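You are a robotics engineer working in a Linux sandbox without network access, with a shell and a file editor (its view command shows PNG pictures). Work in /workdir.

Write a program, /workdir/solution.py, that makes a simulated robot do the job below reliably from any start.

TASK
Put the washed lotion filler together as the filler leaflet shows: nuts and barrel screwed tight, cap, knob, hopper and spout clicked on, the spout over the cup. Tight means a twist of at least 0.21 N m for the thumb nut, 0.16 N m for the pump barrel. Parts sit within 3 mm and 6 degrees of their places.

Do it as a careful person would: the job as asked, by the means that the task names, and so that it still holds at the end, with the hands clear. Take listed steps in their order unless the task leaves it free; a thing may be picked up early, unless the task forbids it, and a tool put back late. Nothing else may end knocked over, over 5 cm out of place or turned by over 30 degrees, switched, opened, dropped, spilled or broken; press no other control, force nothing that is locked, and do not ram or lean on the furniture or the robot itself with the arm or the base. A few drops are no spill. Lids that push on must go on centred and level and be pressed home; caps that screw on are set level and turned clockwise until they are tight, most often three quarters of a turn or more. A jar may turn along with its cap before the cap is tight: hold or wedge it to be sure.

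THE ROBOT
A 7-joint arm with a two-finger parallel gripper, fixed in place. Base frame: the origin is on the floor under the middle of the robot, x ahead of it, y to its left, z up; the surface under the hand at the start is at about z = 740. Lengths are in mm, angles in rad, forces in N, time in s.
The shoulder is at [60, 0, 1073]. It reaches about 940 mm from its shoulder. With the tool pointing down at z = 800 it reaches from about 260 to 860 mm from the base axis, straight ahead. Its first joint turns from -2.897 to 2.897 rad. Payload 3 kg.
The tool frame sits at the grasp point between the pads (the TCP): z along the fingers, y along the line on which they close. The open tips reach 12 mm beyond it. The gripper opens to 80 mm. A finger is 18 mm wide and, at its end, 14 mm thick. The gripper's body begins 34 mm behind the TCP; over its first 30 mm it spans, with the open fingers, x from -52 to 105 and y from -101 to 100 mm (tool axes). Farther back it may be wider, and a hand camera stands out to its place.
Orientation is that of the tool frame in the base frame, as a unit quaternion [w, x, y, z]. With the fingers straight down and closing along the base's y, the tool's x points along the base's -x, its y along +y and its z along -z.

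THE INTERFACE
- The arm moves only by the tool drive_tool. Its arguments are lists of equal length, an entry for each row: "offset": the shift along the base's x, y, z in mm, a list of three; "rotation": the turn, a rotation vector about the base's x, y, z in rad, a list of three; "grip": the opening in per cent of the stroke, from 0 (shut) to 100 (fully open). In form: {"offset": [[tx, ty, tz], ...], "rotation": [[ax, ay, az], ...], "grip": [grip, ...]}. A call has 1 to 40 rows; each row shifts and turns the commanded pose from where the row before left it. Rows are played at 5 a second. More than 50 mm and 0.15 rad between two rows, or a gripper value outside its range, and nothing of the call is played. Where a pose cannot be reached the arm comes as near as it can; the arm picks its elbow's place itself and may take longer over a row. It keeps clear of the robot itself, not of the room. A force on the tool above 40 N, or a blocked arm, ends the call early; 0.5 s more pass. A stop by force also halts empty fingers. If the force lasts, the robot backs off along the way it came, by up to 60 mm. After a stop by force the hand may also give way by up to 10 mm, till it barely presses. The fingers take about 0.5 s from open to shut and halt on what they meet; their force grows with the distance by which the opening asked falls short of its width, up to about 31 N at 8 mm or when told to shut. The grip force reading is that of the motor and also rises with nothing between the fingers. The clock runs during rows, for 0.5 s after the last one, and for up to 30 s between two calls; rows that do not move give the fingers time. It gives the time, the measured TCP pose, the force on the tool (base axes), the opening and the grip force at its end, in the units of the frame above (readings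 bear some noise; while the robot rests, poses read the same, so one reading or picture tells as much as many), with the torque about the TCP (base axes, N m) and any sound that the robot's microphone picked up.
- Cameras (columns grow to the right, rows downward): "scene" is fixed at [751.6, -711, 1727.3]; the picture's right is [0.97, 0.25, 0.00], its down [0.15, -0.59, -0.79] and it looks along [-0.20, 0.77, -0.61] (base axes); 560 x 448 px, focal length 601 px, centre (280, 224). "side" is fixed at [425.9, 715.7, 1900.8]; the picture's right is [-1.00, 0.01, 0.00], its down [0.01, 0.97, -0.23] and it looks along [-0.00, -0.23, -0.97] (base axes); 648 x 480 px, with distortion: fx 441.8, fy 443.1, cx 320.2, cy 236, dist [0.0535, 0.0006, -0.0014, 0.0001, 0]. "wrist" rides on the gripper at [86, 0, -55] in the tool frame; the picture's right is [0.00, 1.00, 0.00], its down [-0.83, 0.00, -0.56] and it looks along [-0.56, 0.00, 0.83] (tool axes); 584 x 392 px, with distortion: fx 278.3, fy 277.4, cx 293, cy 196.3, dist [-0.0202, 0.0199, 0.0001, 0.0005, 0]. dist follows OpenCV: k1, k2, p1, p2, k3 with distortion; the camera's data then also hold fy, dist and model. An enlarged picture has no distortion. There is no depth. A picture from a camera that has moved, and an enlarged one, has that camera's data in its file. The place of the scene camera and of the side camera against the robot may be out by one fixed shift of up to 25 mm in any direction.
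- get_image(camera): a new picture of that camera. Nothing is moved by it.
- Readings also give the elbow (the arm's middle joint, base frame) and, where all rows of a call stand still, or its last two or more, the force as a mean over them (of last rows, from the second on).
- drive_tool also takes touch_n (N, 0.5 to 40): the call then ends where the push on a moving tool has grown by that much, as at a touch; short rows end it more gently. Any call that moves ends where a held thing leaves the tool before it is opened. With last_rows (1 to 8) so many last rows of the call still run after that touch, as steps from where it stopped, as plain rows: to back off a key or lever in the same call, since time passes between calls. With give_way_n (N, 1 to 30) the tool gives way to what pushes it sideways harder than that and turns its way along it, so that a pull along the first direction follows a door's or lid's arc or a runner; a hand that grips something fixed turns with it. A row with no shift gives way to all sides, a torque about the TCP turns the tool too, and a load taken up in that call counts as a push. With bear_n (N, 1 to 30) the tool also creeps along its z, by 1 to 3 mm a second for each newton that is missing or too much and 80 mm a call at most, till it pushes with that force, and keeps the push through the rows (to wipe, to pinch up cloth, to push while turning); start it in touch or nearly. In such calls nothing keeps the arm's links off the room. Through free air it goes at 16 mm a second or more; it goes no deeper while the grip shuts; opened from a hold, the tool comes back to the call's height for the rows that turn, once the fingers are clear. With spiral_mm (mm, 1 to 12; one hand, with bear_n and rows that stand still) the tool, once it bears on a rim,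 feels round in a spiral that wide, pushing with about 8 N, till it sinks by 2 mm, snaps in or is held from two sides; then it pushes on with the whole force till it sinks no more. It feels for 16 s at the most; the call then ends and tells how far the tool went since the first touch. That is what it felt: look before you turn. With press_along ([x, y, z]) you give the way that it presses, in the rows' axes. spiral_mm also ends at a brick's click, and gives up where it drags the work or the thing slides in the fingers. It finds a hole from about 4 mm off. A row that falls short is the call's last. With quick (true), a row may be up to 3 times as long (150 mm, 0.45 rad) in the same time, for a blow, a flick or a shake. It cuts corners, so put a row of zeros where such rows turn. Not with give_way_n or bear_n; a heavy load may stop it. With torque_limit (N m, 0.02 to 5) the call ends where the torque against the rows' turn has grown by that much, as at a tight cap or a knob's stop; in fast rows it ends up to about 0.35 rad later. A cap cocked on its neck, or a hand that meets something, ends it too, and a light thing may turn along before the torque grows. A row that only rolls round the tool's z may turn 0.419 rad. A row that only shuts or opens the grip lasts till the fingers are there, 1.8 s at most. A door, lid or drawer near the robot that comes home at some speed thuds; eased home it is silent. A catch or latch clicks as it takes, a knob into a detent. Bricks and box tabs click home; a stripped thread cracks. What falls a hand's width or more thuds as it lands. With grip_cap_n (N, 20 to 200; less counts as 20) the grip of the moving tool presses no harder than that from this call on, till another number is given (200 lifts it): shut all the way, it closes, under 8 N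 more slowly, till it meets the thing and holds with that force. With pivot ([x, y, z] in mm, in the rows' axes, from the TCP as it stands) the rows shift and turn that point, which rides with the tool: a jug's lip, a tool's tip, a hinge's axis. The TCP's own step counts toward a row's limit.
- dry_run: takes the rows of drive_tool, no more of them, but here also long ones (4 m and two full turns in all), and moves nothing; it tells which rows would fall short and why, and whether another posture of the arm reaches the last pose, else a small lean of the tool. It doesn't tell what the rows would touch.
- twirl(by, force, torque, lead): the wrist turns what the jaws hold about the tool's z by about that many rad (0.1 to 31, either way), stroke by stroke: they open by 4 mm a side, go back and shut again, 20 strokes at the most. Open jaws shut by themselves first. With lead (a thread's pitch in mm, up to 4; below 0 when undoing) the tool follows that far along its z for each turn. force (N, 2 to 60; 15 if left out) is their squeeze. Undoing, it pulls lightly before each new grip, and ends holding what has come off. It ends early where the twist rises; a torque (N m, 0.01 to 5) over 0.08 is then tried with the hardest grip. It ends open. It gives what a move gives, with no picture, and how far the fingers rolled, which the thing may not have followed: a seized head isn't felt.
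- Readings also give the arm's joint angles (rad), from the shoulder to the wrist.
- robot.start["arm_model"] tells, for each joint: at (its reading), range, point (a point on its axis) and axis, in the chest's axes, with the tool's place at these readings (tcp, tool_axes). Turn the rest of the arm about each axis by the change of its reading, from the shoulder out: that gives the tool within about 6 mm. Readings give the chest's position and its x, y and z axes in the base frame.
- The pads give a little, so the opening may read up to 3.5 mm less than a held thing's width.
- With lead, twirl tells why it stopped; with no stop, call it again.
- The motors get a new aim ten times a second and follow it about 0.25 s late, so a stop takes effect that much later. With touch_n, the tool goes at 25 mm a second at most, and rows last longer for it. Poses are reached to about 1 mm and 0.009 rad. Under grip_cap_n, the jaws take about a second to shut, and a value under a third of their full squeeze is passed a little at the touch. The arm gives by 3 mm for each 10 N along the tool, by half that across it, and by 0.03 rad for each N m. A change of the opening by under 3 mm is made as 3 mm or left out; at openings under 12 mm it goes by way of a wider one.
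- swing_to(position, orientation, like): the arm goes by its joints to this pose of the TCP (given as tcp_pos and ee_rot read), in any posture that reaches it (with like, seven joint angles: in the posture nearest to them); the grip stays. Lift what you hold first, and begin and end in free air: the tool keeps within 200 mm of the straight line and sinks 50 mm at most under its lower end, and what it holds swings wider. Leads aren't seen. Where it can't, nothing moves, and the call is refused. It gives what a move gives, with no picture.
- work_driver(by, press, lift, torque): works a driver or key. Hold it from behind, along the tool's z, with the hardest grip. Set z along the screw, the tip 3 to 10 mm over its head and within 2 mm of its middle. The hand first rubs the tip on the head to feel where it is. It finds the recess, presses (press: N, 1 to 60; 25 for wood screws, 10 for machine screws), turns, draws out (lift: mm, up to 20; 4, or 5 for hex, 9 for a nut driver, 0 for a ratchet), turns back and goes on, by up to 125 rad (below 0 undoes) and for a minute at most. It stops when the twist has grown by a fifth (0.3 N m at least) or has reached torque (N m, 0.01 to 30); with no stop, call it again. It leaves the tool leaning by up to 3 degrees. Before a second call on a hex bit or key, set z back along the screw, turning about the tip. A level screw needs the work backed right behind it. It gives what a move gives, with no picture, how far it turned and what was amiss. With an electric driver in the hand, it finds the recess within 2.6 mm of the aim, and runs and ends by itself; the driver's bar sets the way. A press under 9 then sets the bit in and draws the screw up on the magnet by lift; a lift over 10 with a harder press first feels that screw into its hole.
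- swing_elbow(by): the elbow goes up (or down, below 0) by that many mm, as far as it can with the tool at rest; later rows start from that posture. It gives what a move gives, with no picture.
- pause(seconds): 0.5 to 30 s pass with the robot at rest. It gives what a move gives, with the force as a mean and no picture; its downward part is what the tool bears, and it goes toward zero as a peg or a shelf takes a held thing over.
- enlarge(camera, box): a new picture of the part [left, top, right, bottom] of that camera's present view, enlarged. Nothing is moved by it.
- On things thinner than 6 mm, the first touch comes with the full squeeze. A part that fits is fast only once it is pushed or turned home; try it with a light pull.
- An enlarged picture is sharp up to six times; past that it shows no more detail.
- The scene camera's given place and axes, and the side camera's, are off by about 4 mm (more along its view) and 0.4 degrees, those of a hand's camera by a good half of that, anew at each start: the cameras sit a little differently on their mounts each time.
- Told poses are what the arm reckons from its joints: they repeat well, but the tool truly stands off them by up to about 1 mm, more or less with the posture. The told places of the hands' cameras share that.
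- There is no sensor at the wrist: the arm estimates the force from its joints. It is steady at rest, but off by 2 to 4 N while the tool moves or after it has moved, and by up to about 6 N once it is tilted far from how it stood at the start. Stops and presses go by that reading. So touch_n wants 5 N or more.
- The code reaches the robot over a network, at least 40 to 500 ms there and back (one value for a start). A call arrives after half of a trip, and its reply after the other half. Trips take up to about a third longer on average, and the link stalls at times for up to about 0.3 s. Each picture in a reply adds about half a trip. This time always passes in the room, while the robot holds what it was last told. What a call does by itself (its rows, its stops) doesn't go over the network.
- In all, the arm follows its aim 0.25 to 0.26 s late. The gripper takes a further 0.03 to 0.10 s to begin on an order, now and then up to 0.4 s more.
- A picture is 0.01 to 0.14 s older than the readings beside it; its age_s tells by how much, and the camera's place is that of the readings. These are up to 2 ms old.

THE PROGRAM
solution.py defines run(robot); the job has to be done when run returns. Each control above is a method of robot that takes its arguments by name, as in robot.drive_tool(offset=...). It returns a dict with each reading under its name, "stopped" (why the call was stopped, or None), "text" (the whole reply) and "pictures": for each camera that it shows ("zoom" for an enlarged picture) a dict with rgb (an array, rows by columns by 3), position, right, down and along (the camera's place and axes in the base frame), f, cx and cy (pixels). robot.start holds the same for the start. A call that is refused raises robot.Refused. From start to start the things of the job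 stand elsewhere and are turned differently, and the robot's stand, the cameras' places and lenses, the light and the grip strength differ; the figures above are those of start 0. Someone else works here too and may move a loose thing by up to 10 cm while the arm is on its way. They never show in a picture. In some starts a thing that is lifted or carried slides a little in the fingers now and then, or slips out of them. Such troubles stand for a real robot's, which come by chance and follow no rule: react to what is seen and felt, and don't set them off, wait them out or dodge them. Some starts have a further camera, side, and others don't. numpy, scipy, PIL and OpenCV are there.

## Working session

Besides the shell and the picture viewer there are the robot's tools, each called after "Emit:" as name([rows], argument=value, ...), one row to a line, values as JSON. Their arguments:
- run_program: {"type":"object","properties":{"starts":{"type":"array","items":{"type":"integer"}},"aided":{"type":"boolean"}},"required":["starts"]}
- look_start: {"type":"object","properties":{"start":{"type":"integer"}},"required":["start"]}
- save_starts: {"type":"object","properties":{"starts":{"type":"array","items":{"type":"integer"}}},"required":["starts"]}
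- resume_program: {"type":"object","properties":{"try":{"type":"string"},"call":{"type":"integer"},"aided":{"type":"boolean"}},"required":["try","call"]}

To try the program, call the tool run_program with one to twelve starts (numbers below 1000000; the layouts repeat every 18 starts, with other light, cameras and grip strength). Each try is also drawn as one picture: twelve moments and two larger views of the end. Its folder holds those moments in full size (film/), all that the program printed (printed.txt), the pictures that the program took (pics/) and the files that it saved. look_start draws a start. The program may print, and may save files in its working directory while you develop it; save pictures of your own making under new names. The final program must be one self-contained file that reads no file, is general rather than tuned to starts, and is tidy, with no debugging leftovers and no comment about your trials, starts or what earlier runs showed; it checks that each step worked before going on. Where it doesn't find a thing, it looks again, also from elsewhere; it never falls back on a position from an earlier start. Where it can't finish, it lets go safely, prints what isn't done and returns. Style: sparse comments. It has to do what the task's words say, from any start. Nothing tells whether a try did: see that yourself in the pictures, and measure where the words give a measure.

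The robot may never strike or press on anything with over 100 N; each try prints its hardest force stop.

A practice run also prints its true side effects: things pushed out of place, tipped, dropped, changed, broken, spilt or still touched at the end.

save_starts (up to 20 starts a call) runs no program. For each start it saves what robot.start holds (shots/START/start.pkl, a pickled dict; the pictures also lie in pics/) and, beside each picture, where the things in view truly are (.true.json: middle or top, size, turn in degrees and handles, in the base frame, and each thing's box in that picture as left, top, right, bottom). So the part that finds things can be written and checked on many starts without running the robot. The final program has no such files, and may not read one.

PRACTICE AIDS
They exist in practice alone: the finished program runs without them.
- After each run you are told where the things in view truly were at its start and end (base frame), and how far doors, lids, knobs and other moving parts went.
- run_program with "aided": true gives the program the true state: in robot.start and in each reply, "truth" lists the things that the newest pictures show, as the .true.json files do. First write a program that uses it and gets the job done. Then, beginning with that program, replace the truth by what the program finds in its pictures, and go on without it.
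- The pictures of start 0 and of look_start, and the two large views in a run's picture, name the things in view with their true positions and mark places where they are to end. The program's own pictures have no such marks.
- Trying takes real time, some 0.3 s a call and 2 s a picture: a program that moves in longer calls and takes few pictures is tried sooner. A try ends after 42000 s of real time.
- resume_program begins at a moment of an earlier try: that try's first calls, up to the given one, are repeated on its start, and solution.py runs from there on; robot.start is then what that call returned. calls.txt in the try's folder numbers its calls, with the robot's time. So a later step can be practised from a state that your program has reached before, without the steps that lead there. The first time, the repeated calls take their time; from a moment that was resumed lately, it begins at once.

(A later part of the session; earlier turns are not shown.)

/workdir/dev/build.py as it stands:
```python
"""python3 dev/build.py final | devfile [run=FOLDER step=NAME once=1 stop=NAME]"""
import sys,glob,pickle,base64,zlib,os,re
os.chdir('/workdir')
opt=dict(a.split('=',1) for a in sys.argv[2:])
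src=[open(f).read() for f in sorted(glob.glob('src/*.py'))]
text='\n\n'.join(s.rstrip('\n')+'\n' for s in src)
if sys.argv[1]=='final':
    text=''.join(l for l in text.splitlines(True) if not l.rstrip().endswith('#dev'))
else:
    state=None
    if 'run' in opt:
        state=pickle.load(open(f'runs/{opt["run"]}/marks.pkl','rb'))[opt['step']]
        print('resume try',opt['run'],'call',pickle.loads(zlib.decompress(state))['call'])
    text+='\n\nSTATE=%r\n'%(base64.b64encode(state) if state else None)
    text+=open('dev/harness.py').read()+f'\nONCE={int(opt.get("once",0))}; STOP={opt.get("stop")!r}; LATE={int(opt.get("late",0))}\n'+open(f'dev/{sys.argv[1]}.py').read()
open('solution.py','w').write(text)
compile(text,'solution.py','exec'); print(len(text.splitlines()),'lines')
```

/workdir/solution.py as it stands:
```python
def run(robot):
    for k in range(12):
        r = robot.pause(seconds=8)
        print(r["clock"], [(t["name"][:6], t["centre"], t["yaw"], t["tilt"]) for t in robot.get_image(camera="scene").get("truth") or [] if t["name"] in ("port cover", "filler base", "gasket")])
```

```bash
cd /workdir && export OMP_NUM_THREADS=1 && python3 dev/build.py final && python3 dev/lint.py | grep -v "unused local"; cp solution.py old/final_081.py; cp -r src old/src_081; wc -l solution.py; diff old/final_071.py solution.py
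```

```text
2288 lines
unused []
attrs never read set()
longest 136 comments 30
2288 solution.py
597c597
<     first, x = mount.copy(), np.zeros(6)
---
>     first = mount.copy()
599c599
<     def offsets(x, traces):
---
>     def offsets(x, traces=()):
603,609c603,616
<     for r in (5, 3, 2, 1.2, 0.8, 0.5, 0.35):
<         traces = [Trace(view, pad_shape(view.opening), view.tool, fingers=False) for view in views]
<         for t in traces:
<             t.search(max(1.3 * r * t.scale, 2.5))
<         x = settle(traces, lambda x: offsets(x, traces), [3.0] * 3 + [0.005] * 3, x, 0.6 * r)
<         offsets(x, [])
<     return np.mean([judge(pad_shape(view.opening), view.tool, [view], fingers=False).score for view in views])
---
>     def refine(x):
>         offsets(x)
>         for r in (5, 3, 2, 1.2, 0.8, 0.5, 0.35):
>             traces = [Trace(view, pad_shape(view.opening), view.tool, fingers=False) for view in views]
>             for t in traces:
>                 t.search(max(1.3 * r * t.scale, 2.5))
>             x = settle(traces, lambda x: offsets(x, traces), [3.0] * 3 + [0.005] * 3, x, 0.6 * r)
>             offsets(x)
>         return Fit(mount.copy(), np.mean([judge(pad_shape(v.opening), v.tool, [v], fingers=False).score for v in views]), 1.0)
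> 
>     fits = [refine(np.r_[shift, 0.0, 0.0, 0.0]) for shift in itertools.product((0, -4, 4), repeat=3)]
>     best = max(fits, key=lambda fit: fit.score + 0.02 * (fit is fits[0]))
>     mount[:] = best.T
>     return best.score
953a961,967
>     def wriggle(self):
>         """Press down lightly and go round in two small circles; tells whether the tool sank."""
>         top = self.tool[2, 3]
>         path = [5 * np.sqrt(share * (1 - share)) * heading(4 * np.pi * share) for share in np.linspace(0, 1, 25)]
>         self.rows([-1.5 * EZ] * 3 + list(np.diff(path, axis=0)), rest=2)
>         return top - self.tool[2, 3] > 3
> 
1678c1692
<         for azimuth in (0.4, 0.0, 0.8):
---
>         for azimuth, enough in ((0.4, 0.88), (0.0, 0.8), (0.8, 0.65)):
1685c1699
<             if score > 0.5:
---
>             if score > enough:
1892c1906,1907
<             if attempt > 1 and site.target:
---
>             # A spiral would drag the base along by a strip that has already come free.
>             if attempt > 1 and site.target and not (self.held in STRIPS and arm.wriggle()):
2001a2017,2036
>     def press_flat(self, name, height):
>         """Work a strip down its studs with the shut fingertips on its middle, which is that high."""
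>         arm, place = self.arm, self.scene.places[name]
>         tools = [pose(apply(place, EZ * (height + 16)), fingers_down(bearing(place[:3, 0]) + k * np.pi / 4)) for k in range(8)]
>         merit = self.planner.merits(tools, 0, [name], backs=(30, 60))
>         if not merit.any():
>             raise Failed(f"there is no room to press the {name} down")
>         tool = shifted(tools[int(np.argmax(merit))], -4 * EZ)
>         self.travel(backed(tool, 45), 0)
>         for touch in (7, 12, 12, 12):
>             arm.lower(arm.tool[2, 3] - tool[2, 3] + 3, touch, step=2.5)
>             flat = arm.tool[2, 3] - tool[2, 3] < 2
>             if flat:
>                 break
>             arm.wriggle()
>         arm.unload()
>         self.move([backed(tool, 60)], 60.0)
>         if not flat:
>             raise Failed(f"the {name} does not lie flat")
> 
2044c2079
<         return max(height - (done - 0.8) * pitch, 0.0)
---
>         return max(height - done * pitch, 0.0)
2068,2069c2103,2104
<     # The first nut holds its end of the cover down while the second one is tightened.
<     Step("nut 1", "base", (-STUD_X, ROW_Y, 53.4), 22, 7.2, thread=(1.25, 0.3, 2.5)),
---
>     # Both nuts are on their threads before either is run down, as turning can shake a free cover up its studs.
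>     Step("nut 1", "base", (-STUD_X, ROW_Y, 53.4), 22, 7.2, thread=(1.25, 0.3, 0.1)),
2172a2208,2213
>     def level_cover(self):
>         """See that no end of the cover has ridden up its stud, or else press it down again."""
>         step = next(step for step in STEPS if step.name == "cover")
>         if not self.confirm(step, 0.0, self.look_round("cover")):
>             self.press_flat("cover", 22.5)
> 
2174a2216,2217
>         if name == "nut 2":
>             self.level_cover()
2204a2248,2249
>         if name == "nut 1":
>             self.level_cover()
```

Emit:
run_program(starts=[270,271,272,273,274,275,276,277,278,279,280,281])

```text
start 270: the program ran to its end; ended at 1808 s after 816 calls; force stops 0; side effects: none; picture: runs/081_start270/film.png
truly, at the start (base frame, mm): filler base middle [361.0, 452.0, 777.0], turned -46.0 degrees; valve block middle [213.0, 739.0, 759.0], turned -45.0 degrees; check valve middle [-35.0, 633.0, 759.0], turned 179.0 degrees; check valve middle [46.0, 601.0, 759.0], turned 134.0 degrees; gasket middle [103.0, 629.0, 755.0], turned -45.0 degrees; port cover middle [158.0, 684.0, 766.0], turned -45.0 degrees; piston middle [576.0, 221.0, 812.0], turned -45.0 degrees; dose collar middle [602.0, 112.0, 753.0], turned -135.0 degrees; drip cup middle [415.0, 220.0, 756.0], turned -117.0 degrees; hopper lid middle [501.0, 309.0, 760.0], turned -5.0 degrees; thumb nut middle [74.0, 553.0, 753.0], turned -45.0 degrees; thumb nut middle [213.0, 385.0, 748.0], turned -146.0 degrees; pump barrel middle [647.0, 292.0, 792.0], turned -45.0 degrees; barrel cap middle [498.0, 143.0, 754.0], turned -45.0 degrees; plunger knob middle [534.0, 97.0, 758.0], turned 118.0 degrees; spout middle [657.0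, 210.0, 754.0], turned 82.0 degrees
truly, at the end (base frame, mm): filler base middle [361.0, 451.0, 777.0], turned -46.0 degrees; valve block middle [389.0, 480.0, 765.0], turned -46.0 degrees; check valve middle [427.0, 441.0, 777.0], turned 168.0 degrees; check valve middle [351.0, 520.0, 777.0], turned 120.0 degrees; gasket middle [389.0, 479.0, 781.0], turned -46.0 degrees; port cover middle [390.0, 480.0, 796.0], turned -46.0 degrees; piston middle [390.0, 480.0, 872.0], turned -11.0 degrees; dose collar middle [390.0, 480.0, 902.0], turned 177.0 degrees; drip cup middle [374.0, 388.0, 762.0], turned -96.0 degrees; hopper lid middle [351.0, 520.0, 911.0], turned -82.0 degrees; thumb nut middle [320.0, 551.0, 801.0], turned -74.0 degrees; thumb nut middle [459.0, 407.0, 801.0], turned 140.0 degrees; pump barrel middle [390.0, 480.0, 841.0], turned 20.0 degrees; barrel cap middle [390.0, 480.0, 885.0], turned 21.0 degrees; plunger knob middle [390.0, 480.0, 939.0], turned 170.0 degrees; spout middle [404.0, 416.0, 827.0], turned -45.0 degrees

start 271: the program ran to its end; ended at 2218 s after 890 calls; force stops 1, the hardest at 58 N; side effects: none; picture: runs/081_start271/film.png
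truly, at the start (base frame, mm): filler base middle [340.0, 535.0, 777.0], turned -162.0 degrees; valve block middle [198.0, 810.0, 759.0], turned -54.0 degrees; check valve middle [-16.0, 746.0, 759.0], turned -96.0 degrees; check valve middle [-8.0, 701.0, 759.0], turned -54.0 degrees; gasket middle [72.0, 718.0, 755.0], turned -54.0 degrees; port cover middle [111.0, 787.0, 766.0], turned 117.0 degrees; piston middle [538.0, 329.0, 812.0], turned -45.0 degrees; dose collar middle [537.0, 243.0, 753.0], turned -168.0 degrees; drip cup middle [401.0, 303.0, 756.0], turned 139.0 degrees; hopper lid middle [448.0, 375.0, 760.0], turned 155.0 degrees; thumb nut middle [32.0, 646.0, 753.0], turned -54.0 degrees; thumb nut middle [87.0, 573.0, 753.0], turned -107.0 degrees; pump barrel middle [571.0, 379.0, 764.0], turned 53.0 degrees; barrel cap middle [460.0, 251.0, 754.0], turned -45.0 degrees; plunger knob middle [603.0, 325.0, 758.0], turned 132.0 degrees; spout middle [643.0, 288.0, 754.0], turned -145.0 degrees
truly, at the end (base frame, mm): filler base middle [342.0, 534.0, 777.0], turned -163.0 degrees; valve block middle [353.0, 496.0, 765.0], turned -163.0 degrees; check valve middle [406.0, 512.0, 777.0], turned -157.0 degrees; check valve middle [300.0, 480.0, 777.0], turned -85.0 degrees; gasket middle [353.0, 497.0, 781.0], turned -163.0 degrees; port cover middle [354.0, 495.0, 796.0], turned -163.0 degrees; piston middle [353.0, 495.0, 872.0], turned -17.0 degrees; dose collar middle [353.0, 495.0, 902.0], turned -131.0 degrees; drip cup middle [279.0, 552.0, 762.0], turned -177.0 degrees; hopper lid middle [406.0, 511.0, 911.0], turned 146.0 degrees; thumb nut middle [449.0, 525.0, 801.0], turned -154.0 degrees; thumb nut middle [257.0, 467.0, 801.0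], turned 160.0 degrees; pump barrel middle [354.0, 495.0, 841.0], turned 4.0 degrees; barrel cap middle [354.0, 495.0, 885.0], turned -17.0 degrees; plunger knob middle [353.0, 495.0, 939.0], turned -123.0 degrees; spout middle [291.0, 512.0, 827.0], turned -163.0 degrees
barrel: the barrel is not where it was

start 272: the program ran to its end; ended at 1784 s after 777 calls; force stops 0; side effects: none; picture: runs/081_start272/film.png
truly, at the start (base frame, mm): filler base middle [336.0, 392.0, 777.0], turned -47.0 degrees; valve block middle [257.0, 763.0, 759.0], turned -45.0 degrees; check valve middle [-6.0, 670.0, 759.0], turned -50.0 degrees; check valve middle [90.0, 626.0, 759.0], turned 47.0 degrees; gasket middle [146.0, 653.0, 755.0], turned -45.0 degrees; port cover middle [202.0, 708.0, 766.0], turned -45.0 degrees; piston middle [609.0, 258.0, 812.0], turned -45.0 degrees; dose collar middle [631.0, 185.0, 753.0], turned 137.0 degrees; drip cup middle [452.0, 252.0, 756.0], turned -71.0 degrees; hopper lid middle [540.0, 320.0, 760.0], turned -45.0 degrees; thumb nut middle [129.0, 554.0, 753.0], turned -164.0 degrees; thumb nut middle [207.0, 492.0, 751.0], turned 56.0 degrees; pump barrel middle [672.0, 334.0, 764.0], turned 67.0 degrees; barrel cap middle [543.0, 148.0, 754.0], turned 76.0 degrees; plunger knob middle [620.0, 127.0, 758.0], turned -168.0 degrees; spout middle [708.0, 283.0, 754.0], turned -179.0 degrees
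truly, at the end (base frame, mm): filler base middle [336.0, 392.0, 777.0], turned -47.0 degrees; valve block middle [366.0, 420.0, 765.0], turned -47.0 degrees; check valve middle [404.0, 379.0, 777.0], turned -56.0 degrees; check valve middle [329.0, 459.0, 777.0], turned 34.0 degrees; gasket middle [366.0, 419.0, 781.0], turned -47.0 degrees; port cover middle [366.0, 419.0, 796.0], turned -47.0 degrees; piston middle [366.0, 418.0, 872.0], turned -14.0 degrees; dose collar middle [366.0, 418.0, 902.0], turned 84.0 degrees; drip cup middle [347.0, 328.0, 762.0], turned -12.0 degrees; hopper lid middle [329.0, 458.0, 911.0], turned -97.0 degrees; thumb nut middle [297.0, 493.0, 801.0], turned 163.0 degrees; thumb nut middle [433.0, 346.0, 801.0], turned -90.0 degrees; pump barrel middle [366.0, 419.0, 841.0], turned 8.0 degrees; barrel cap middle [366.0, 419.0, 885.0], turned 53.0 degrees; plunger knob middle [366.0, 418.0, 939.0], turned -118.0 degrees; spout middle [378.0, 355.0, 827.0], turned -47.0 degrees

start 273: the program ran to its end; ended at 2096 s after 898 calls; force stops 0; side effects: none; picture: runs/081_start273/film.png
truly, at the start (base frame, mm): filler base middle [405.0, 477.0, 777.0], turned -43.0 degrees; valve block middle [232.0, 771.0, 759.0], turned -45.0 degrees; check valve middle [9.0, 682.0, 759.0], turned 59.0 degrees; check valve middle [45.0, 633.0, 759.0], turned -45.0 degrees; gasket middle [122.0, 661.0, 755.0], turned -45.0 degrees; port cover middle [174.0, 732.0, 766.0], turned 137.0 degrees; piston middle [609.0, 258.0, 812.0], turned -45.0 degrees; dose collar middle [666.0, 165.0, 753.0], turned 88.0 degrees; drip cup middle [455.0, 251.0, 756.0], turned 57.0 degrees; hopper lid middle [540.0, 344.0,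 760.0], turned 137.0 degrees; thumb nut middle [91.0, 611.0, 753.0], turned 120.0 degrees; thumb nut middle [250.0, 426.0, 748.0], turned -25.0 degrees; pump barrel middle [696.0, 281.0, 764.0], turned 47.0 degrees; barrel cap middle [531.0, 180.0, 754.0], turned -45.0 degrees; plunger knob middle [623.0, 135.0, 758.0], turned 25.0 degrees; spout middle [750.0, 225.0, 752.0], turned -151.0 degrees
truly, at the end (base frame, mm): filler base middle [406.0, 476.0, 777.0], turned -43.0 degrees; valve block middle [433.0, 505.0, 765.0], turned -43.0 degrees; check valve middle [474.0, 468.0, 777.0], turned 59.0 degrees; check valve middle [393.0, 543.0, 777.0], turned -82.0 degrees; gasket middle [433.0, 506.0, 781.0], turned -43.0 degrees; port cover middle [433.0, 505.0, 796.0], turned -43.0 degrees; piston middle [433.0, 505.0, 872.0], turned -26.0 degrees; dose collar middle [433.0, 505.0, 902.0], turned 151.0 degrees; drip cup middle [423.0, 412.0, 762.0], turned 83.0 degrees; hopper lid middle [392.0, 543.0, 911.0], turned 50.0 degrees; thumb nut middle [506.0, 437.0, 801.0], turned 25.0 degrees; thumb nut middle [359.0, 573.0, 801.0], turned -33.0 degrees; pump barrel middle [433.0, 505.0, 841.0], turned -71.0 degrees; barrel cap middle [433.0, 505.0, 885.0], turned 5.0 degrees; plunger knob middle [433.0, 505.0, 939.0], turned 69.0 degrees; spout middle [450.0, 443.0, 827.0], turned -43.0 degrees
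valve 2: the valve 2 is not where it was
spout: the fingers met something beside the spout

start 274: the program ran to its end; ended at 2359 s after 866 calls; force stops 0; side effects: none; picture: runs/081_start274/film.png
truly, at the start (base frame, mm): filler base middle [381.0, 467.0, 777.0], turned -53.0 degrees; valve block middle [221.0, 728.0, 759.0], turned -45.0 degrees; check valve middle [-31.0, 645.0, 759.0], turned 93.0 degrees; check valve middle [41.0, 604.0, 759.0], turned 143.0 degrees; gasket middle [111.0, 617.0, 755.0], turned -45.0 degrees; port cover middle [166.0, 672.0, 766.0], turned -45.0 degrees; piston middle [578.0, 225.0, 812.0], turned -46.0 degrees; dose collar middle [587.0, 128.0, 753.0], turned 145.0 degrees; drip cup middle [435.0, 214.0, 756.0], turned -46.0 degrees; hopper lid middle [510.0, 288.0, 760.0], turned -46.0 degrees; thumb nut middle [54.0, 536.0, 753.0], turned 14.0 degrees; thumb nut middle [220.0, 382.0, 748.0], turned 69.0 degrees; pump barrel middle [630.0, 256.0, 764.0], turned 104.0 degrees; barrel cap middle [500.0, 121.0, 754.0], turned 65.0 degrees; plunger knob middle [580.0, 65.0, 758.0], turned -46.0 degrees; spout middle [686.0, 158.0, 752.0], turned -95.0 degrees
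truly, at the end (base frame, mm): filler base middle [380.0, 467.0, 777.0], turned -53.0 degrees; valve block middle [411.0, 490.0, 765.0], turned -53.0 degrees; check valve middle [445.0, 447.0, 777.0], turned 66.0 degrees; check valve middle [378.0, 534.0, 777.0], turned 112.0 degrees; gasket middle [411.0, 491.0, 781.0], turned -53.0 degrees; port cover middle [411.0, 491.0, 796.0], turned -53.0 degrees; piston middle [411.0, 491.0, 872.0], turned -20.0 degrees; dose collar middle [411.0, 491.0, 902.0], turned -167.0 degrees; drip cup middle [385.0, 402.0, 762.0], turned -26.0 degrees; hopper lid middle [378.0, 535.0, 911.0], turned -124.0 degrees; thumb nut middle [472.0, 411.0, 801.0], turned -51.0 degrees; thumb nut middle [351.0, 570.0, 801.0], turned 57.0 degrees; pump barrel middle [411.0, 491.0, 841.0], turned -12.0 degrees; barrel cap middle [411.0, 491.0, 885.0], turned 119.0 degrees; plunger knob middle [411.0, 491.0, 939.0], turned 6.0 degrees; spout middle [417.0, 426.0, 827.0], turned -53.0 degrees

start 275: the program ran to its end; ended at 1971 s after 789 calls; force stops 0; side effects: none; picture: runs/081_start275/film.png
truly, at the start (base frame, mm): filler base middle [567.0, 163.0, 777.0], turned -95.0 degrees; valve block middle [669.0, 482.0, 759.0], turned -85.0 degrees; check valve middle [435.0, 553.0, 759.0], turned -99.0 degrees; check valve middle [437.0, 498.0, 759.0], turned -85.0 degrees; gasket middle [513.0, 470.0, 755.0], turned -85.0 degrees; port cover middle [591.0, 476.0, 766.0], turned -85.0 degrees; piston middle [563.0, -148.0, 812.0], turned -90.0 degrees; dose collar middle [579.0, -202.0, 753.0], turned 3.0 degrees; drip cup middle [453.0, -56.0, 756.0], turned -90.0 degrees; hopper lid middle [535.0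, -36.0, 760.0], turned -50.0 degrees; thumb nut middle [442.0, 430.0, 753.0], turned -85.0 degrees; thumb nut middle [430.0, 216.0, 748.0], turned 104.0 degrees; pump barrel middle [666.0, -177.0, 764.0], turned -160.0 degrees; barrel cap middle [453.0, -198.0, 754.0], turned 52.0 degrees; plunger knob middle [523.0, -230.0, 758.0], turned -1.0 degrees; spout middle [660.0, -294.0, 755.0], turned -107.0 degrees
truly, at the end (base frame, mm): filler base middle [567.0, 162.0, 777.0], turned -95.0 degrees; valve block middle [607.0, 158.0, 765.0], turned -95.0 degrees; check valve middle [612.0, 213.0, 777.0], turned -129.0 degrees; check valve middle [602.0, 103.0, 777.0], turned -94.0 degrees; gasket middle [606.0, 158.0, 781.0], turned -95.0 degrees; port cover middle [606.0, 158.0, 796.0], turned -95.0 degrees; piston middle [606.0, 158.0, 872.0], turned -67.0 degrees; dose collar middle [606.0, 158.0, 902.0], turned 45.0 degrees; drip cup middle [527.0, 111.0, 762.0], turned -70.0 degrees; hopper lid middle [610.0, 212.0, 911.0], turned -117.0 degrees; thumb nut middle [597.0, 59.0, 801.0], turned 160.0 degrees; thumb nut middle [615.0, 258.0, 801.0], turned 77.0 degrees; pump barrel middle [606.0, 158.0, 841.0], turned -100.0 degrees; barrel cap middle [606.0, 158.0, 885.0], turned 158.0 degrees; plunger knob middle [606.0, 158.0, 939.0], turned 36.0 degrees; spout middle [567.0, 106.0, 827.0], turned -94.0 degrees

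start 276: the program ran to its end; ended at 1899 s after 768 calls; force stops 0; side effects: none; picture: runs/081_start276/film.png
truly, at the start (base frame, mm): filler base middle [511.0, 204.0, 777.0], turned 37.0 degrees; valve block middle [678.0, 540.0, 759.0], turned -83.0 degrees; check valve middle [440.0, 586.0, 759.0], turned -179.0 degrees; check valve middle [425.0, 530.0, 759.0], turned 165.0 degrees; gasket middle [523.0, 522.0, 755.0], turned -83.0 degrees; port cover middle [601.0, 531.0, 766.0], turned -83.0 degrees; piston middle [563.0, -98.0, 812.0], turned -90.0 degrees; dose collar middle [586.0, -215.0, 753.0], turned 38.0 degrees; drip cup middle [453.0, -6.0, 756.0], turned -90.0 degrees; hopper lid middle [558.0, -6.0, 760.0], turned -90.0 degrees; thumb nut middle [454.0, 479.0, 753.0], turned -83.0 degrees; thumb nut middle [470.0, 390.0, 753.0], turned 103.0 degrees; pump barrel middle [641.0, -89.0, 764.0], turned 36.0 degrees; barrel cap middle [453.0, -98.0, 754.0], turned -90.0 degrees; plunger knob middle [456.0, -229.0, 758.0], turned -91.0 degrees; spout middle [627.0, -161.0, 754.0], turned -180.0 degrees
truly, at the end (base frame, mm): filler base middle [509.0, 204.0, 777.0], turned 37.0 degrees; valve block middle [484.0, 236.0, 765.0], turned 37.0 degrees; check valve middle [441.0, 203.0, 777.0], turned 142.0 degrees; check valve middle [529.0, 269.0, 777.0], turned 150.0 degrees; gasket middle [485.0, 236.0, 781.0], turned -143.0 degrees; port cover middle [486.0, 236.0, 796.0], turned 38.0 degrees; piston middle [486.0, 236.0, 872.0], turned -56.0 degrees; dose collar middle [486.0, 236.0, 902.0], turned 169.0 degrees; drip cup middle [574.0, 210.0, 762.0], turned -147.0 degrees; hopper lid middle [442.0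, 203.0, 911.0], turned -65.0 degrees; thumb nut middle [406.0, 175.0, 801.0], turned -152.0 degrees; thumb nut middle [564.0, 297.0, 801.0], turned 21.0 degrees; pump barrel middle [486.0, 236.0, 841.0], turned 114.0 degrees; barrel cap middle [486.0, 236.0, 885.0], turned -48.0 degrees; plunger knob middle [486.0, 236.0, 939.0], turned -43.0 degrees; spout middle [551.0, 242.0, 827.0], turned 38.0 degrees

start 277: the program ran to its end; ended at 1841 s after 755 calls; force stops 0; side effects: none; picture: runs/081_start277/film.png
truly, at the start (base frame, mm): filler base middle [369.0, 516.0, 777.0], turned -52.0 degrees; valve block middle [214.0, 801.0, 759.0], turned -50.0 degrees; check valve middle [-3.0, 738.0, 759.0], turned -51.0 degrees; check valve middle [1.0, 665.0, 759.0], turned -109.0 degrees; gasket middle [95.0, 699.0, 755.0], turned -50.0 degrees; port cover middle [155.0, 750.0, 766.0], turned -50.0 degrees; piston middle [589.0, 274.0, 812.0], turned -47.0 degrees; dose collar middle [627.0, 183.0, 753.0], turned -47.0 degrees; drip cup middle [454.0, 260.0, 756.0], turned -132.0 degrees; hopper lid middle [522.0, 337.0, 760.0], turned -47.0 degrees; thumb nut middle [61.0, 626.0, 753.0], turned -50.0 degrees; thumb nut middle [181.0, 498.0, 748.0], turned 104.0 degrees; pump barrel middle [644.0, 327.0, 764.0], turned 72.0 degrees; barrel cap middle [509.0, 198.0, 754.0], turned -47.0 degrees; plunger knob middle [611.0, 133.0, 758.0], turned -67.0 degrees; spout middle [689.0, 217.0, 754.0], turned -169.0 degrees
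truly, at the end (base frame, mm): filler base middle [368.0, 515.0, 777.0], turned -52.0 degrees; valve block middle [399.0, 540.0, 765.0], turned -52.0 degrees; check valve middle [433.0, 497.0, 777.0], turned -99.0 degrees; check valve middle [365.0, 584.0, 777.0], turned -139.0 degrees; gasket middle [399.0, 540.0, 781.0], turned -52.0 degrees; port cover middle [399.0, 540.0, 796.0], turned -52.0 degrees; piston middle [399.0, 540.0, 872.0], turned -15.0 degrees; dose collar middle [399.0, 540.0, 902.0], turned -3.0 degrees; drip cup middle [375.0, 450.0, 762.0], turned -109.0 degrees; hopper lid middle [366.0, 583.0, 911.0], turned -99.0 degrees; thumb nut middle [461.0, 461.0, 801.0], turned -157.0 degrees; thumb nut middle [338.0, 619.0, 801.0], turned 83.0 degrees; pump barrel middle [399.0, 540.0, 841.0], turned -66.0 degrees; barrel cap middle [399.0, 540.0, 885.0], turned -1.0 degrees; plunger knob middle [399.0, 540.0, 939.0], turned -34.0 degrees; spout middle [406.0, 475.0, 827.0], turned -52.0 degrees

start 278: the program ran to its end; ended at 1805 s after 790 calls; force stops 0; side effects: none; picture: runs/081_start278/film.png
truly, at the start (base frame, mm): filler base middle [325.0, 470.0, 777.0], turned 65.0 degrees; valve block middle [237.0, 801.0, 759.0], turned -49.0 degrees; check valve middle [-2.0, 725.0, 759.0], turned -49.0 degrees; check valve middle [17.0, 667.0, 759.0], turned 25.0 degrees; gasket middle [120.0, 699.0, 755.0], turned -49.0 degrees; port cover middle [179.0, 750.0, 766.0], turned -49.0 degrees; piston middle [573.0, 293.0, 812.0], turned -45.0 degrees; dose collar middle [601.0, 158.0, 753.0], turned 119.0 degrees; drip cup middle [440.0, 262.0, 756.0], turned 45.0 degrees; hopper lid middle [518.0, 371.0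, 760.0], turned 42.0 degrees; thumb nut middle [70.0, 640.0, 753.0], turned 107.0 degrees; thumb nut middle [255.0, 609.0, 751.0], turned -172.0 degrees; pump barrel middle [626.0, 351.0, 764.0], turned 86.0 degrees; barrel cap middle [496.0, 216.0, 754.0], turned -45.0 degrees; plunger knob middle [539.0, 174.0, 758.0], turned 45.0 degrees; spout middle [653.0, 265.0, 754.0], turned 27.0 degrees
truly, at the end (base frame, mm): filler base middle [324.0, 470.0, 777.0], turned 65.0 degrees; valve block middle [287.0, 487.0, 765.0], turned 65.0 degrees; check valve middle [311.0, 537.0, 777.0], turned -68.0 degrees; check valve middle [264.0, 437.0, 777.0], turned -9.0 degrees; gasket middle [287.0, 487.0, 781.0], turned -115.0 degrees; port cover middle [288.0, 486.0, 796.0], turned 65.0 degrees; piston middle [288.0, 486.0, 872.0], turned -3.0 degrees; dose collar middle [288.0, 486.0, 902.0], turned -162.0 degrees; drip cup middle [380.0, 505.0, 762.0], turned -15.0 degrees; hopper lid middle [264.0, 437.0, 911.0], turned 67.0 degrees; thumb nut middle [245.0, 397.0, 801.0], turned 59.0 degrees; thumb nut middle [330.0, 578.0, 801.0], turned 94.0 degrees; pump barrel middle [288.0, 486.0, 841.0], turned -24.0 degrees; barrel cap middle [288.0, 486.0, 885.0], turned -14.0 degrees; plunger knob middle [288.0, 486.0, 939.0], turned 89.0 degrees; spout middle [343.0, 522.0, 827.0], turned 65.0 degrees
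valve 2: the valve 2 is not where it was

start 279: the program ran to its end; ended at 795 s after 377 calls; force stops 0; side effects: none; picture: runs/081_start279/film.png
truly, at the start (base frame, mm): filler base middle [381.0, 485.0, 777.0], turned -135.0 degrees; valve block middle [243.0, 850.0, 759.0], turned -42.0 degrees; check valve middle [19.0, 752.0, 759.0], turned 72.0 degrees; check valve middle [65.0, 701.0, 759.0], turned -42.0 degrees; gasket middle [139.0, 734.0, 755.0], turned -42.0 degrees; port cover middle [191.0, 792.0, 766.0], turned -42.0 degrees; piston middle [604.0, 339.0, 812.0], turned -44.0 degrees; dose collar middle [631.0, 268.0, 753.0], turned 35.0 degrees; drip cup middle [461.0, 324.0, 756.0], turned -44.0 degrees; hopper lid middle [559.0, 390.0, 760.0], turned -11.0 degrees; thumb nut middle [116.0, 656.0, 753.0], turned -42.0 degrees; thumb nut middle [322.0, 648.0, 748.0], turned 22.0 degrees; pump barrel middle [692.0, 361.0, 764.0], turned 46.0 degrees; barrel cap middle [527.0, 260.0, 754.0], turned -44.0 degrees; plunger knob middle [607.0, 177.0, 758.0], turned -24.0 degrees; spout middle [676.0, 300.0, 754.0], turned 137.0 degrees
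truly, at the end (base frame, mm): filler base middle [344.0, 754.0, 786.0], turned 161.0 degrees; valve block middle [348.0, 787.0, 780.0], turned -12.0 degrees; check valve middle [23.0, 772.0, 759.0], turned 70.0 degrees; check valve middle [67.0, 720.0, 759.0], turned -44.0 degrees; gasket middle [143.0, 750.0, 755.0], turned -43.0 degrees; port cover middle [224.0, 908.0, 761.0], turned -44.0 degrees; piston middle [604.0, 339.0, 812.0], turned -44.0 degrees; dose collar middle [631.0, 268.0, 753.0], turned 35.0 degrees; drip cup middle [461.0, 324.0, 756.0], turned -44.0 degrees; hopper lid middle [559.0, 390.0, 760.0], turned -11.0 degrees; thumb nut middle [117.0, 673.0, 753.0], turned -43.0 degrees; thumb nut middle [322.0, 648.0, 748.0], turned 22.0 degrees; pump barrel middle [692.0, 361.0, 764.0], turned 46.0 degrees; barrel cap middle [527.0, 260.0, 754.0], turned -44.0 degrees; plunger knob middle [607.0, 177.0, 758.0], turned -24.0 degrees; spout middle [676.0, 300.0, 754.0], turned 137.0 degrees
block: the base is not where it was
block: the block slipped out of the fingers
block: 'base'
block: 'base'
block: 'base'
block: 'base'
block: 'base'
block: 'base'
block: 'base'
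block: 'base'
Stopped: gave up on the block. Not done: block, valve 1, valve 2, gasket, cover, nut 1, nut 2, barrel, piston, cap, collar, knob, cup, spout, hopper, lid.

start 280: the program ran to its end; ended at 1790 s after 797 calls; force stops 0; side effects: none; picture: runs/081_start280/film.png
truly, at the start (base frame, mm): filler base middle [335.0, 491.0, 777.0], turned -51.0 degrees; valve block middle [186.0, 763.0, 759.0], turned -45.0 degrees; check valve middle [-71.0, 669.0, 759.0], turned -107.0 degrees; check valve middle [-1.0, 624.0, 759.0], turned -45.0 degrees; gasket middle [76.0, 653.0, 755.0], turned -45.0 degrees; port cover middle [131.0, 708.0, 766.0], turned -45.0 degrees; piston middle [541.0, 244.0, 812.0], turned -51.0 degrees; dose collar middle [543.0, 142.0, 753.0], turned 95.0 degrees; drip cup middle [384.0, 246.0, 756.0], turned 94.0 degrees; hopper lid middle [454.0, 322.0, 760.0], turned 91.0 degrees; thumb nut middle [47.0, 576.0, 753.0], turned -45.0 degrees; thumb nut middle [184.0, 421.0, 748.0], turned -91.0 degrees; pump barrel middle [599.0, 285.0, 764.0], turned 82.0 degrees; barrel cap middle [456.0, 175.0, 754.0], turned -51.0 degrees; plunger knob middle [514.0, 103.0, 758.0], turned -51.0 degrees; spout middle [638.0, 202.0, 754.0], turned -171.0 degrees
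truly, at the end (base frame, mm): filler base middle [334.0, 490.0, 777.0], turned -51.0 degrees; valve block middle [366.0, 516.0, 765.0], turned -51.0 degrees; check valve middle [331.0, 559.0, 777.0], turned -134.0 degrees; check valve middle [400.0, 473.0, 777.0], turned -74.0 degrees; gasket middle [366.0, 516.0, 781.0], turned -52.0 degrees; port cover middle [366.0, 516.0, 796.0], turned -51.0 degrees; piston middle [365.0, 516.0, 872.0], turned -31.0 degrees; dose collar middle [365.0, 516.0, 902.0], turned 153.0 degrees; drip cup middle [341.0, 425.0, 762.0], turned 107.0 degrees; hopper lid middle [332.0, 559.0, 911.0], turned 151.0 degrees; thumb nut middle [303.0, 593.0, 801.0], turned -90.0 degrees; thumb nut middle [428.0, 437.0, 801.0], turned -107.0 degrees; pump barrel middle [366.0, 516.0, 841.0], turned -21.0 degrees; barrel cap middle [366.0, 516.0, 885.0], turned -18.0 degrees; plunger knob middle [365.0, 516.0, 939.0], turned -18.0 degrees; spout middle [373.0, 451.0, 827.0], turned -51.0 degrees

start 281: the program ran to its end; ended at 2106 s after 799 calls; force stops 0; side effects: none; picture: runs/081_start281/film.png
truly, at the start (base frame, mm): filler base middle [597.0, 113.0, 777.0], turned -92.0 degrees; valve block middle [655.0, 406.0, 759.0], turned -90.0 degrees; check valve middle [407.0, 524.0, 759.0], turned -67.0 degrees; check valve middle [422.0, 472.0, 759.0], turned 3.0 degrees; gasket middle [499.0, 406.0, 755.0], turned -90.0 degrees; port cover middle [577.0, 406.0, 766.0], turned -90.0 degrees; piston middle [563.0, -198.0, 812.0], turned -90.0 degrees; dose collar middle [505.0, -277.0, 753.0], turned 114.0 degrees; drip cup middle [455.0, -208.0, 756.0], turned 87.0 degrees; hopper lid middle [536.0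, -104.0, 760.0], turned 143.0 degrees; thumb nut middle [425.0, 372.0, 753.0], turned -90.0 degrees; thumb nut middle [425.0, 306.0, 753.0], turned -90.0 degrees; pump barrel middle [663.0, -198.0, 792.0], turned -90.0 degrees; barrel cap middle [575.0, -283.0, 754.0], turned -30.0 degrees; plunger knob middle [453.0, -329.0, 758.0], turned 103.0 degrees; spout middle [636.0, -316.0, 756.0], turned -58.0 degrees
truly, at the end (base frame, mm): filler base middle [597.0, 112.0, 777.0], turned -93.0 degrees; valve block middle [637.0, 110.0, 765.0], turned 87.0 degrees; check valve middle [640.0, 165.0, 777.0], turned -100.0 degrees; check valve middle [634.0, 55.0, 777.0], turned -22.0 degrees; gasket middle [637.0, 111.0, 781.0], turned -93.0 degrees; port cover middle [636.0, 110.0, 796.0], turned -93.0 degrees; piston middle [636.0, 110.0, 872.0], turned -54.0 degrees; dose collar middle [636.0, 110.0, 902.0], turned -167.0 degrees; drip cup middle [560.0, 59.0, 762.0], turned 131.0 degrees; hopper lid middle [639.0, 165.0, 911.0], turned 102.0 degrees; thumb nut middle [641.0, 210.0, 801.0], turned -129.0 degrees; thumb nut middle [632.0, 10.0, 801.0], turned 175.0 degrees; pump barrel middle [636.0, 110.0, 841.0], turned -34.0 degrees; barrel cap middle [636.0, 110.0, 885.0], turned 32.0 degrees; plunger knob middle [636.0, 110.0, 939.0], turned 160.0 degrees; spout middle [599.0, 57.0, 827.0], turned -92.0 degrees
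```

View /workdir/runs/081_start279/film.png

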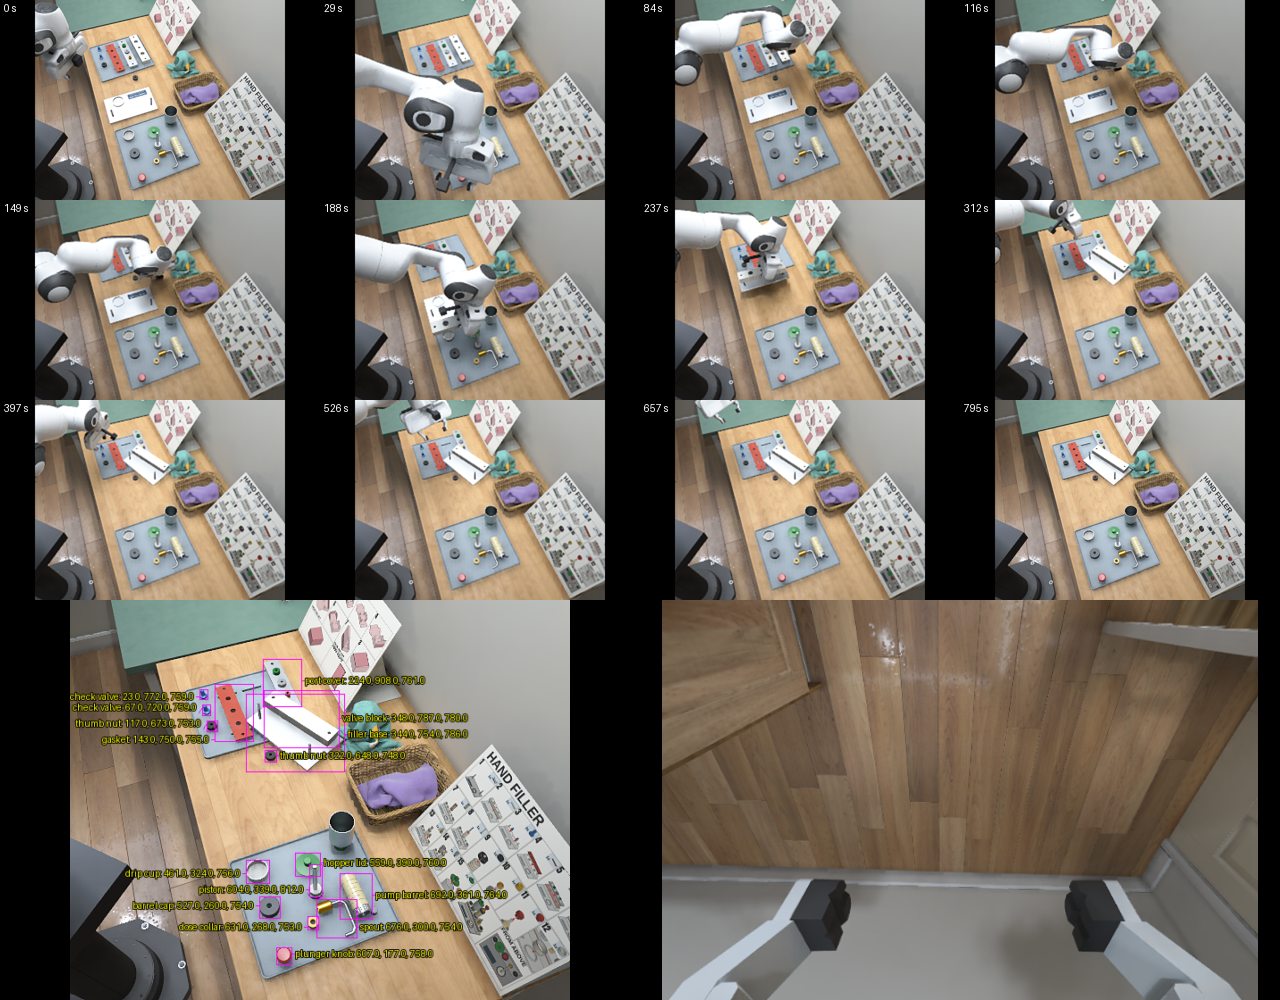

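```bash
cd /workdir && cat runs/081_start279/printed.txt | head -20; ls runs/081_start279 runs/081_start279/pics | head -80; cut -c1-200 runs/081_start279/calls.txt | head -120
```

```text
block: the base is not where it was
block: the block slipped out of the fingers
block: 'base'
block: 'base'
block: 'base'
block: 'base'
block: 'base'
block: 'base'
block: 'base'
block: 'base'
Stopped: gave up on the block. Not done: block, valve 1, valve 2, gasket, cover, nut 1, nut 2, barrel, piston, cap, collar, knob, cup, spout, hopper, lid.
runs/081_start279:
calls.txt
film
film.png
pics
printed.txt
solution.py

runs/081_start279/pics:
000_scene.json
000_scene.png
000_side.json
000_side.png
000_wrist.json
000_wrist.png
004_zoom.json
004_zoom.png
006_zoom.json
006_zoom.png
008_zoom.json
008_zoom.png
011_zoom.json
011_zoom.png
013_zoom.json
013_zoom.png
016_zoom.json
016_zoom.png
018_zoom.json
018_zoom.png
021_zoom.json
021_zoom.png
023_zoom.json
023_zoom.png
026_zoom.json
026_zoom.png
028_zoom.json
028_zoom.png
031_zoom.json
031_zoom.png
033_zoom.json
033_zoom.png
036_zoom.json
036_zoom.png
038_zoom.json
038_zoom.png
042_zoom.json
042_zoom.png
045_zoom.json
045_zoom.png
068_zoom.json
068_zoom.png
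070_zoom.json
070_zoom.png
087_zoom.json
087_zoom.png
090_zoom.json
090_zoom.png
098_zoom.json
098_zoom.png
103_zoom.json
103_zoom.png
107_zoom.json
107_zoom.png
110_zoom.json
110_zoom.png
120_zoom.json
120_zoom.png
125_zoom.json
125_zoom.png
130_zoom.json
130_zoom.png
132_zoom.json
132_zoom.png
139_zoom.json
139_zoom.png
141_zoom.json
141_zoom.png
143_zoom.json
143_zoom.png
145_zoom.json
1 4.3 s drive_tool
2 5.9 s drive_tool
3 6.3 s enlarge
4 8.2 s drive_tool
5 8.5 s enlarge
6 10.5 s drive_tool
7 10.8 s enlarge
8 17.9 s drive_tool
9 18.2 s enlarge
10 20.7 s drive_tool
11 21.0 s enlarge
12 23.4 s drive_tool
13 23.7 s enlarge
14 26.0 s drive_tool
15 26.3 s enlarge
16 28.6 s drive_tool
17 28.9 s enlarge
18 31.3 s drive_tool
19 31.6 s enlarge
20 33.9 s drive_tool
21 34.2 s enlarge
22 36.6 s drive_tool
23 36.8 s enlarge
24 39.2 s drive_tool
25 39.5 s enlarge
26 41.9 s drive_tool
27 42.2 s enlarge
28 44.5 s drive_tool
29 44.8 s enlarge
30 47.1 s drive_tool
31 47.5 s enlarge
32 84.0 s drive_tool
33 88.0 s drive_tool
34 88.3 s enlarge
35 91.5 s drive_tool
36 91.8 s enlarge
37 93.7 s drive_tool
38 95.3 s drive_tool
39 97.0 s drive_tool
40 99.0 s drive_tool
41 100.8 s drive_tool
42 102.8 s drive_tool
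43 107.0 s drive_tool
44 109.5 s drive_tool
45 111.1 s drive_tool
46 113.0 s drive_tool
47 115.6 s drive_tool
48 117.0 s drive_tool
49 121.2 s drive_tool
50 122.8 s swing_to
51 128.1 s drive_tool
52 131.9 s drive_tool
53 132.2 s enlarge
54 135.4 s drive_tool
55 135.8 s enlarge
56 137.7 s drive_tool
57 139.3 s drive_tool
58 141.3 s drive_tool
59 143.1 s drive_tool
60 145.1 s drive_tool
61 149.3 s drive_tool
62 151.7 s drive_tool
63 153.3 s drive_tool
64 155.3 s drive_tool
65 157.9 s drive_tool
66 159.5 s drive_tool
67 161.5 s drive_tool
68 165.1 s drive_tool
69 165.4 s enlarge
70 168.9 s drive_tool
71 169.2 s enlarge
72 171.1 s drive_tool
73 172.7 s drive_tool
74 174.3 s drive_tool
75 176.3 s drive_tool
76 178.2 s drive_tool
77 180.4 s drive_tool
78 180.7 s enlarge
79 183.7 s drive_tool
80 187.6 s drive_tool
81 189.6 s drive_tool
82 189.9 s enlarge
83 191.3 s drive_tool
84 194.5 s drive_tool
85 196.7 s drive_tool
86 196.9 s enlarge
87 199.5 s drive_tool
88 199.8 s enlarge
89 201.7 s drive_tool
90 204.3 s drive_tool
91 205.8 s drive_tool
92 212.4 s drive_tool
93 216.6 s drive_tool
94 217.9 s drive_tool
95 219.6 s drive_tool
96 221.9 s drive_tool
97 222.2 s enlarge
98 224.9 s drive_tool
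99 228.1 s drive_tool
100 230.3 s drive_tool
101 230.7 s enlarge
102 232.0 s drive_tool
103 235.3 s drive_tool
104 237.3 s drive_tool
105 237.6 s enlarge
106 241.0 s drive_tool
107 241.3 s enlarge
108 245.1 s drive_tool
109 247.4 s drive_tool
110 249.1 s drive_tool
111 253.2 s drive_tool
112 258.3 s drive_tool
113 258.6 s enlarge
114 261.0 s drive_tool
115 261.3 s enlarge
116 263.7 s drive_tool
117 264.0 s enlarge
118 266.3 s drive_tool
119 266.6 s enlarge
120 268.9 s drive_tool
```

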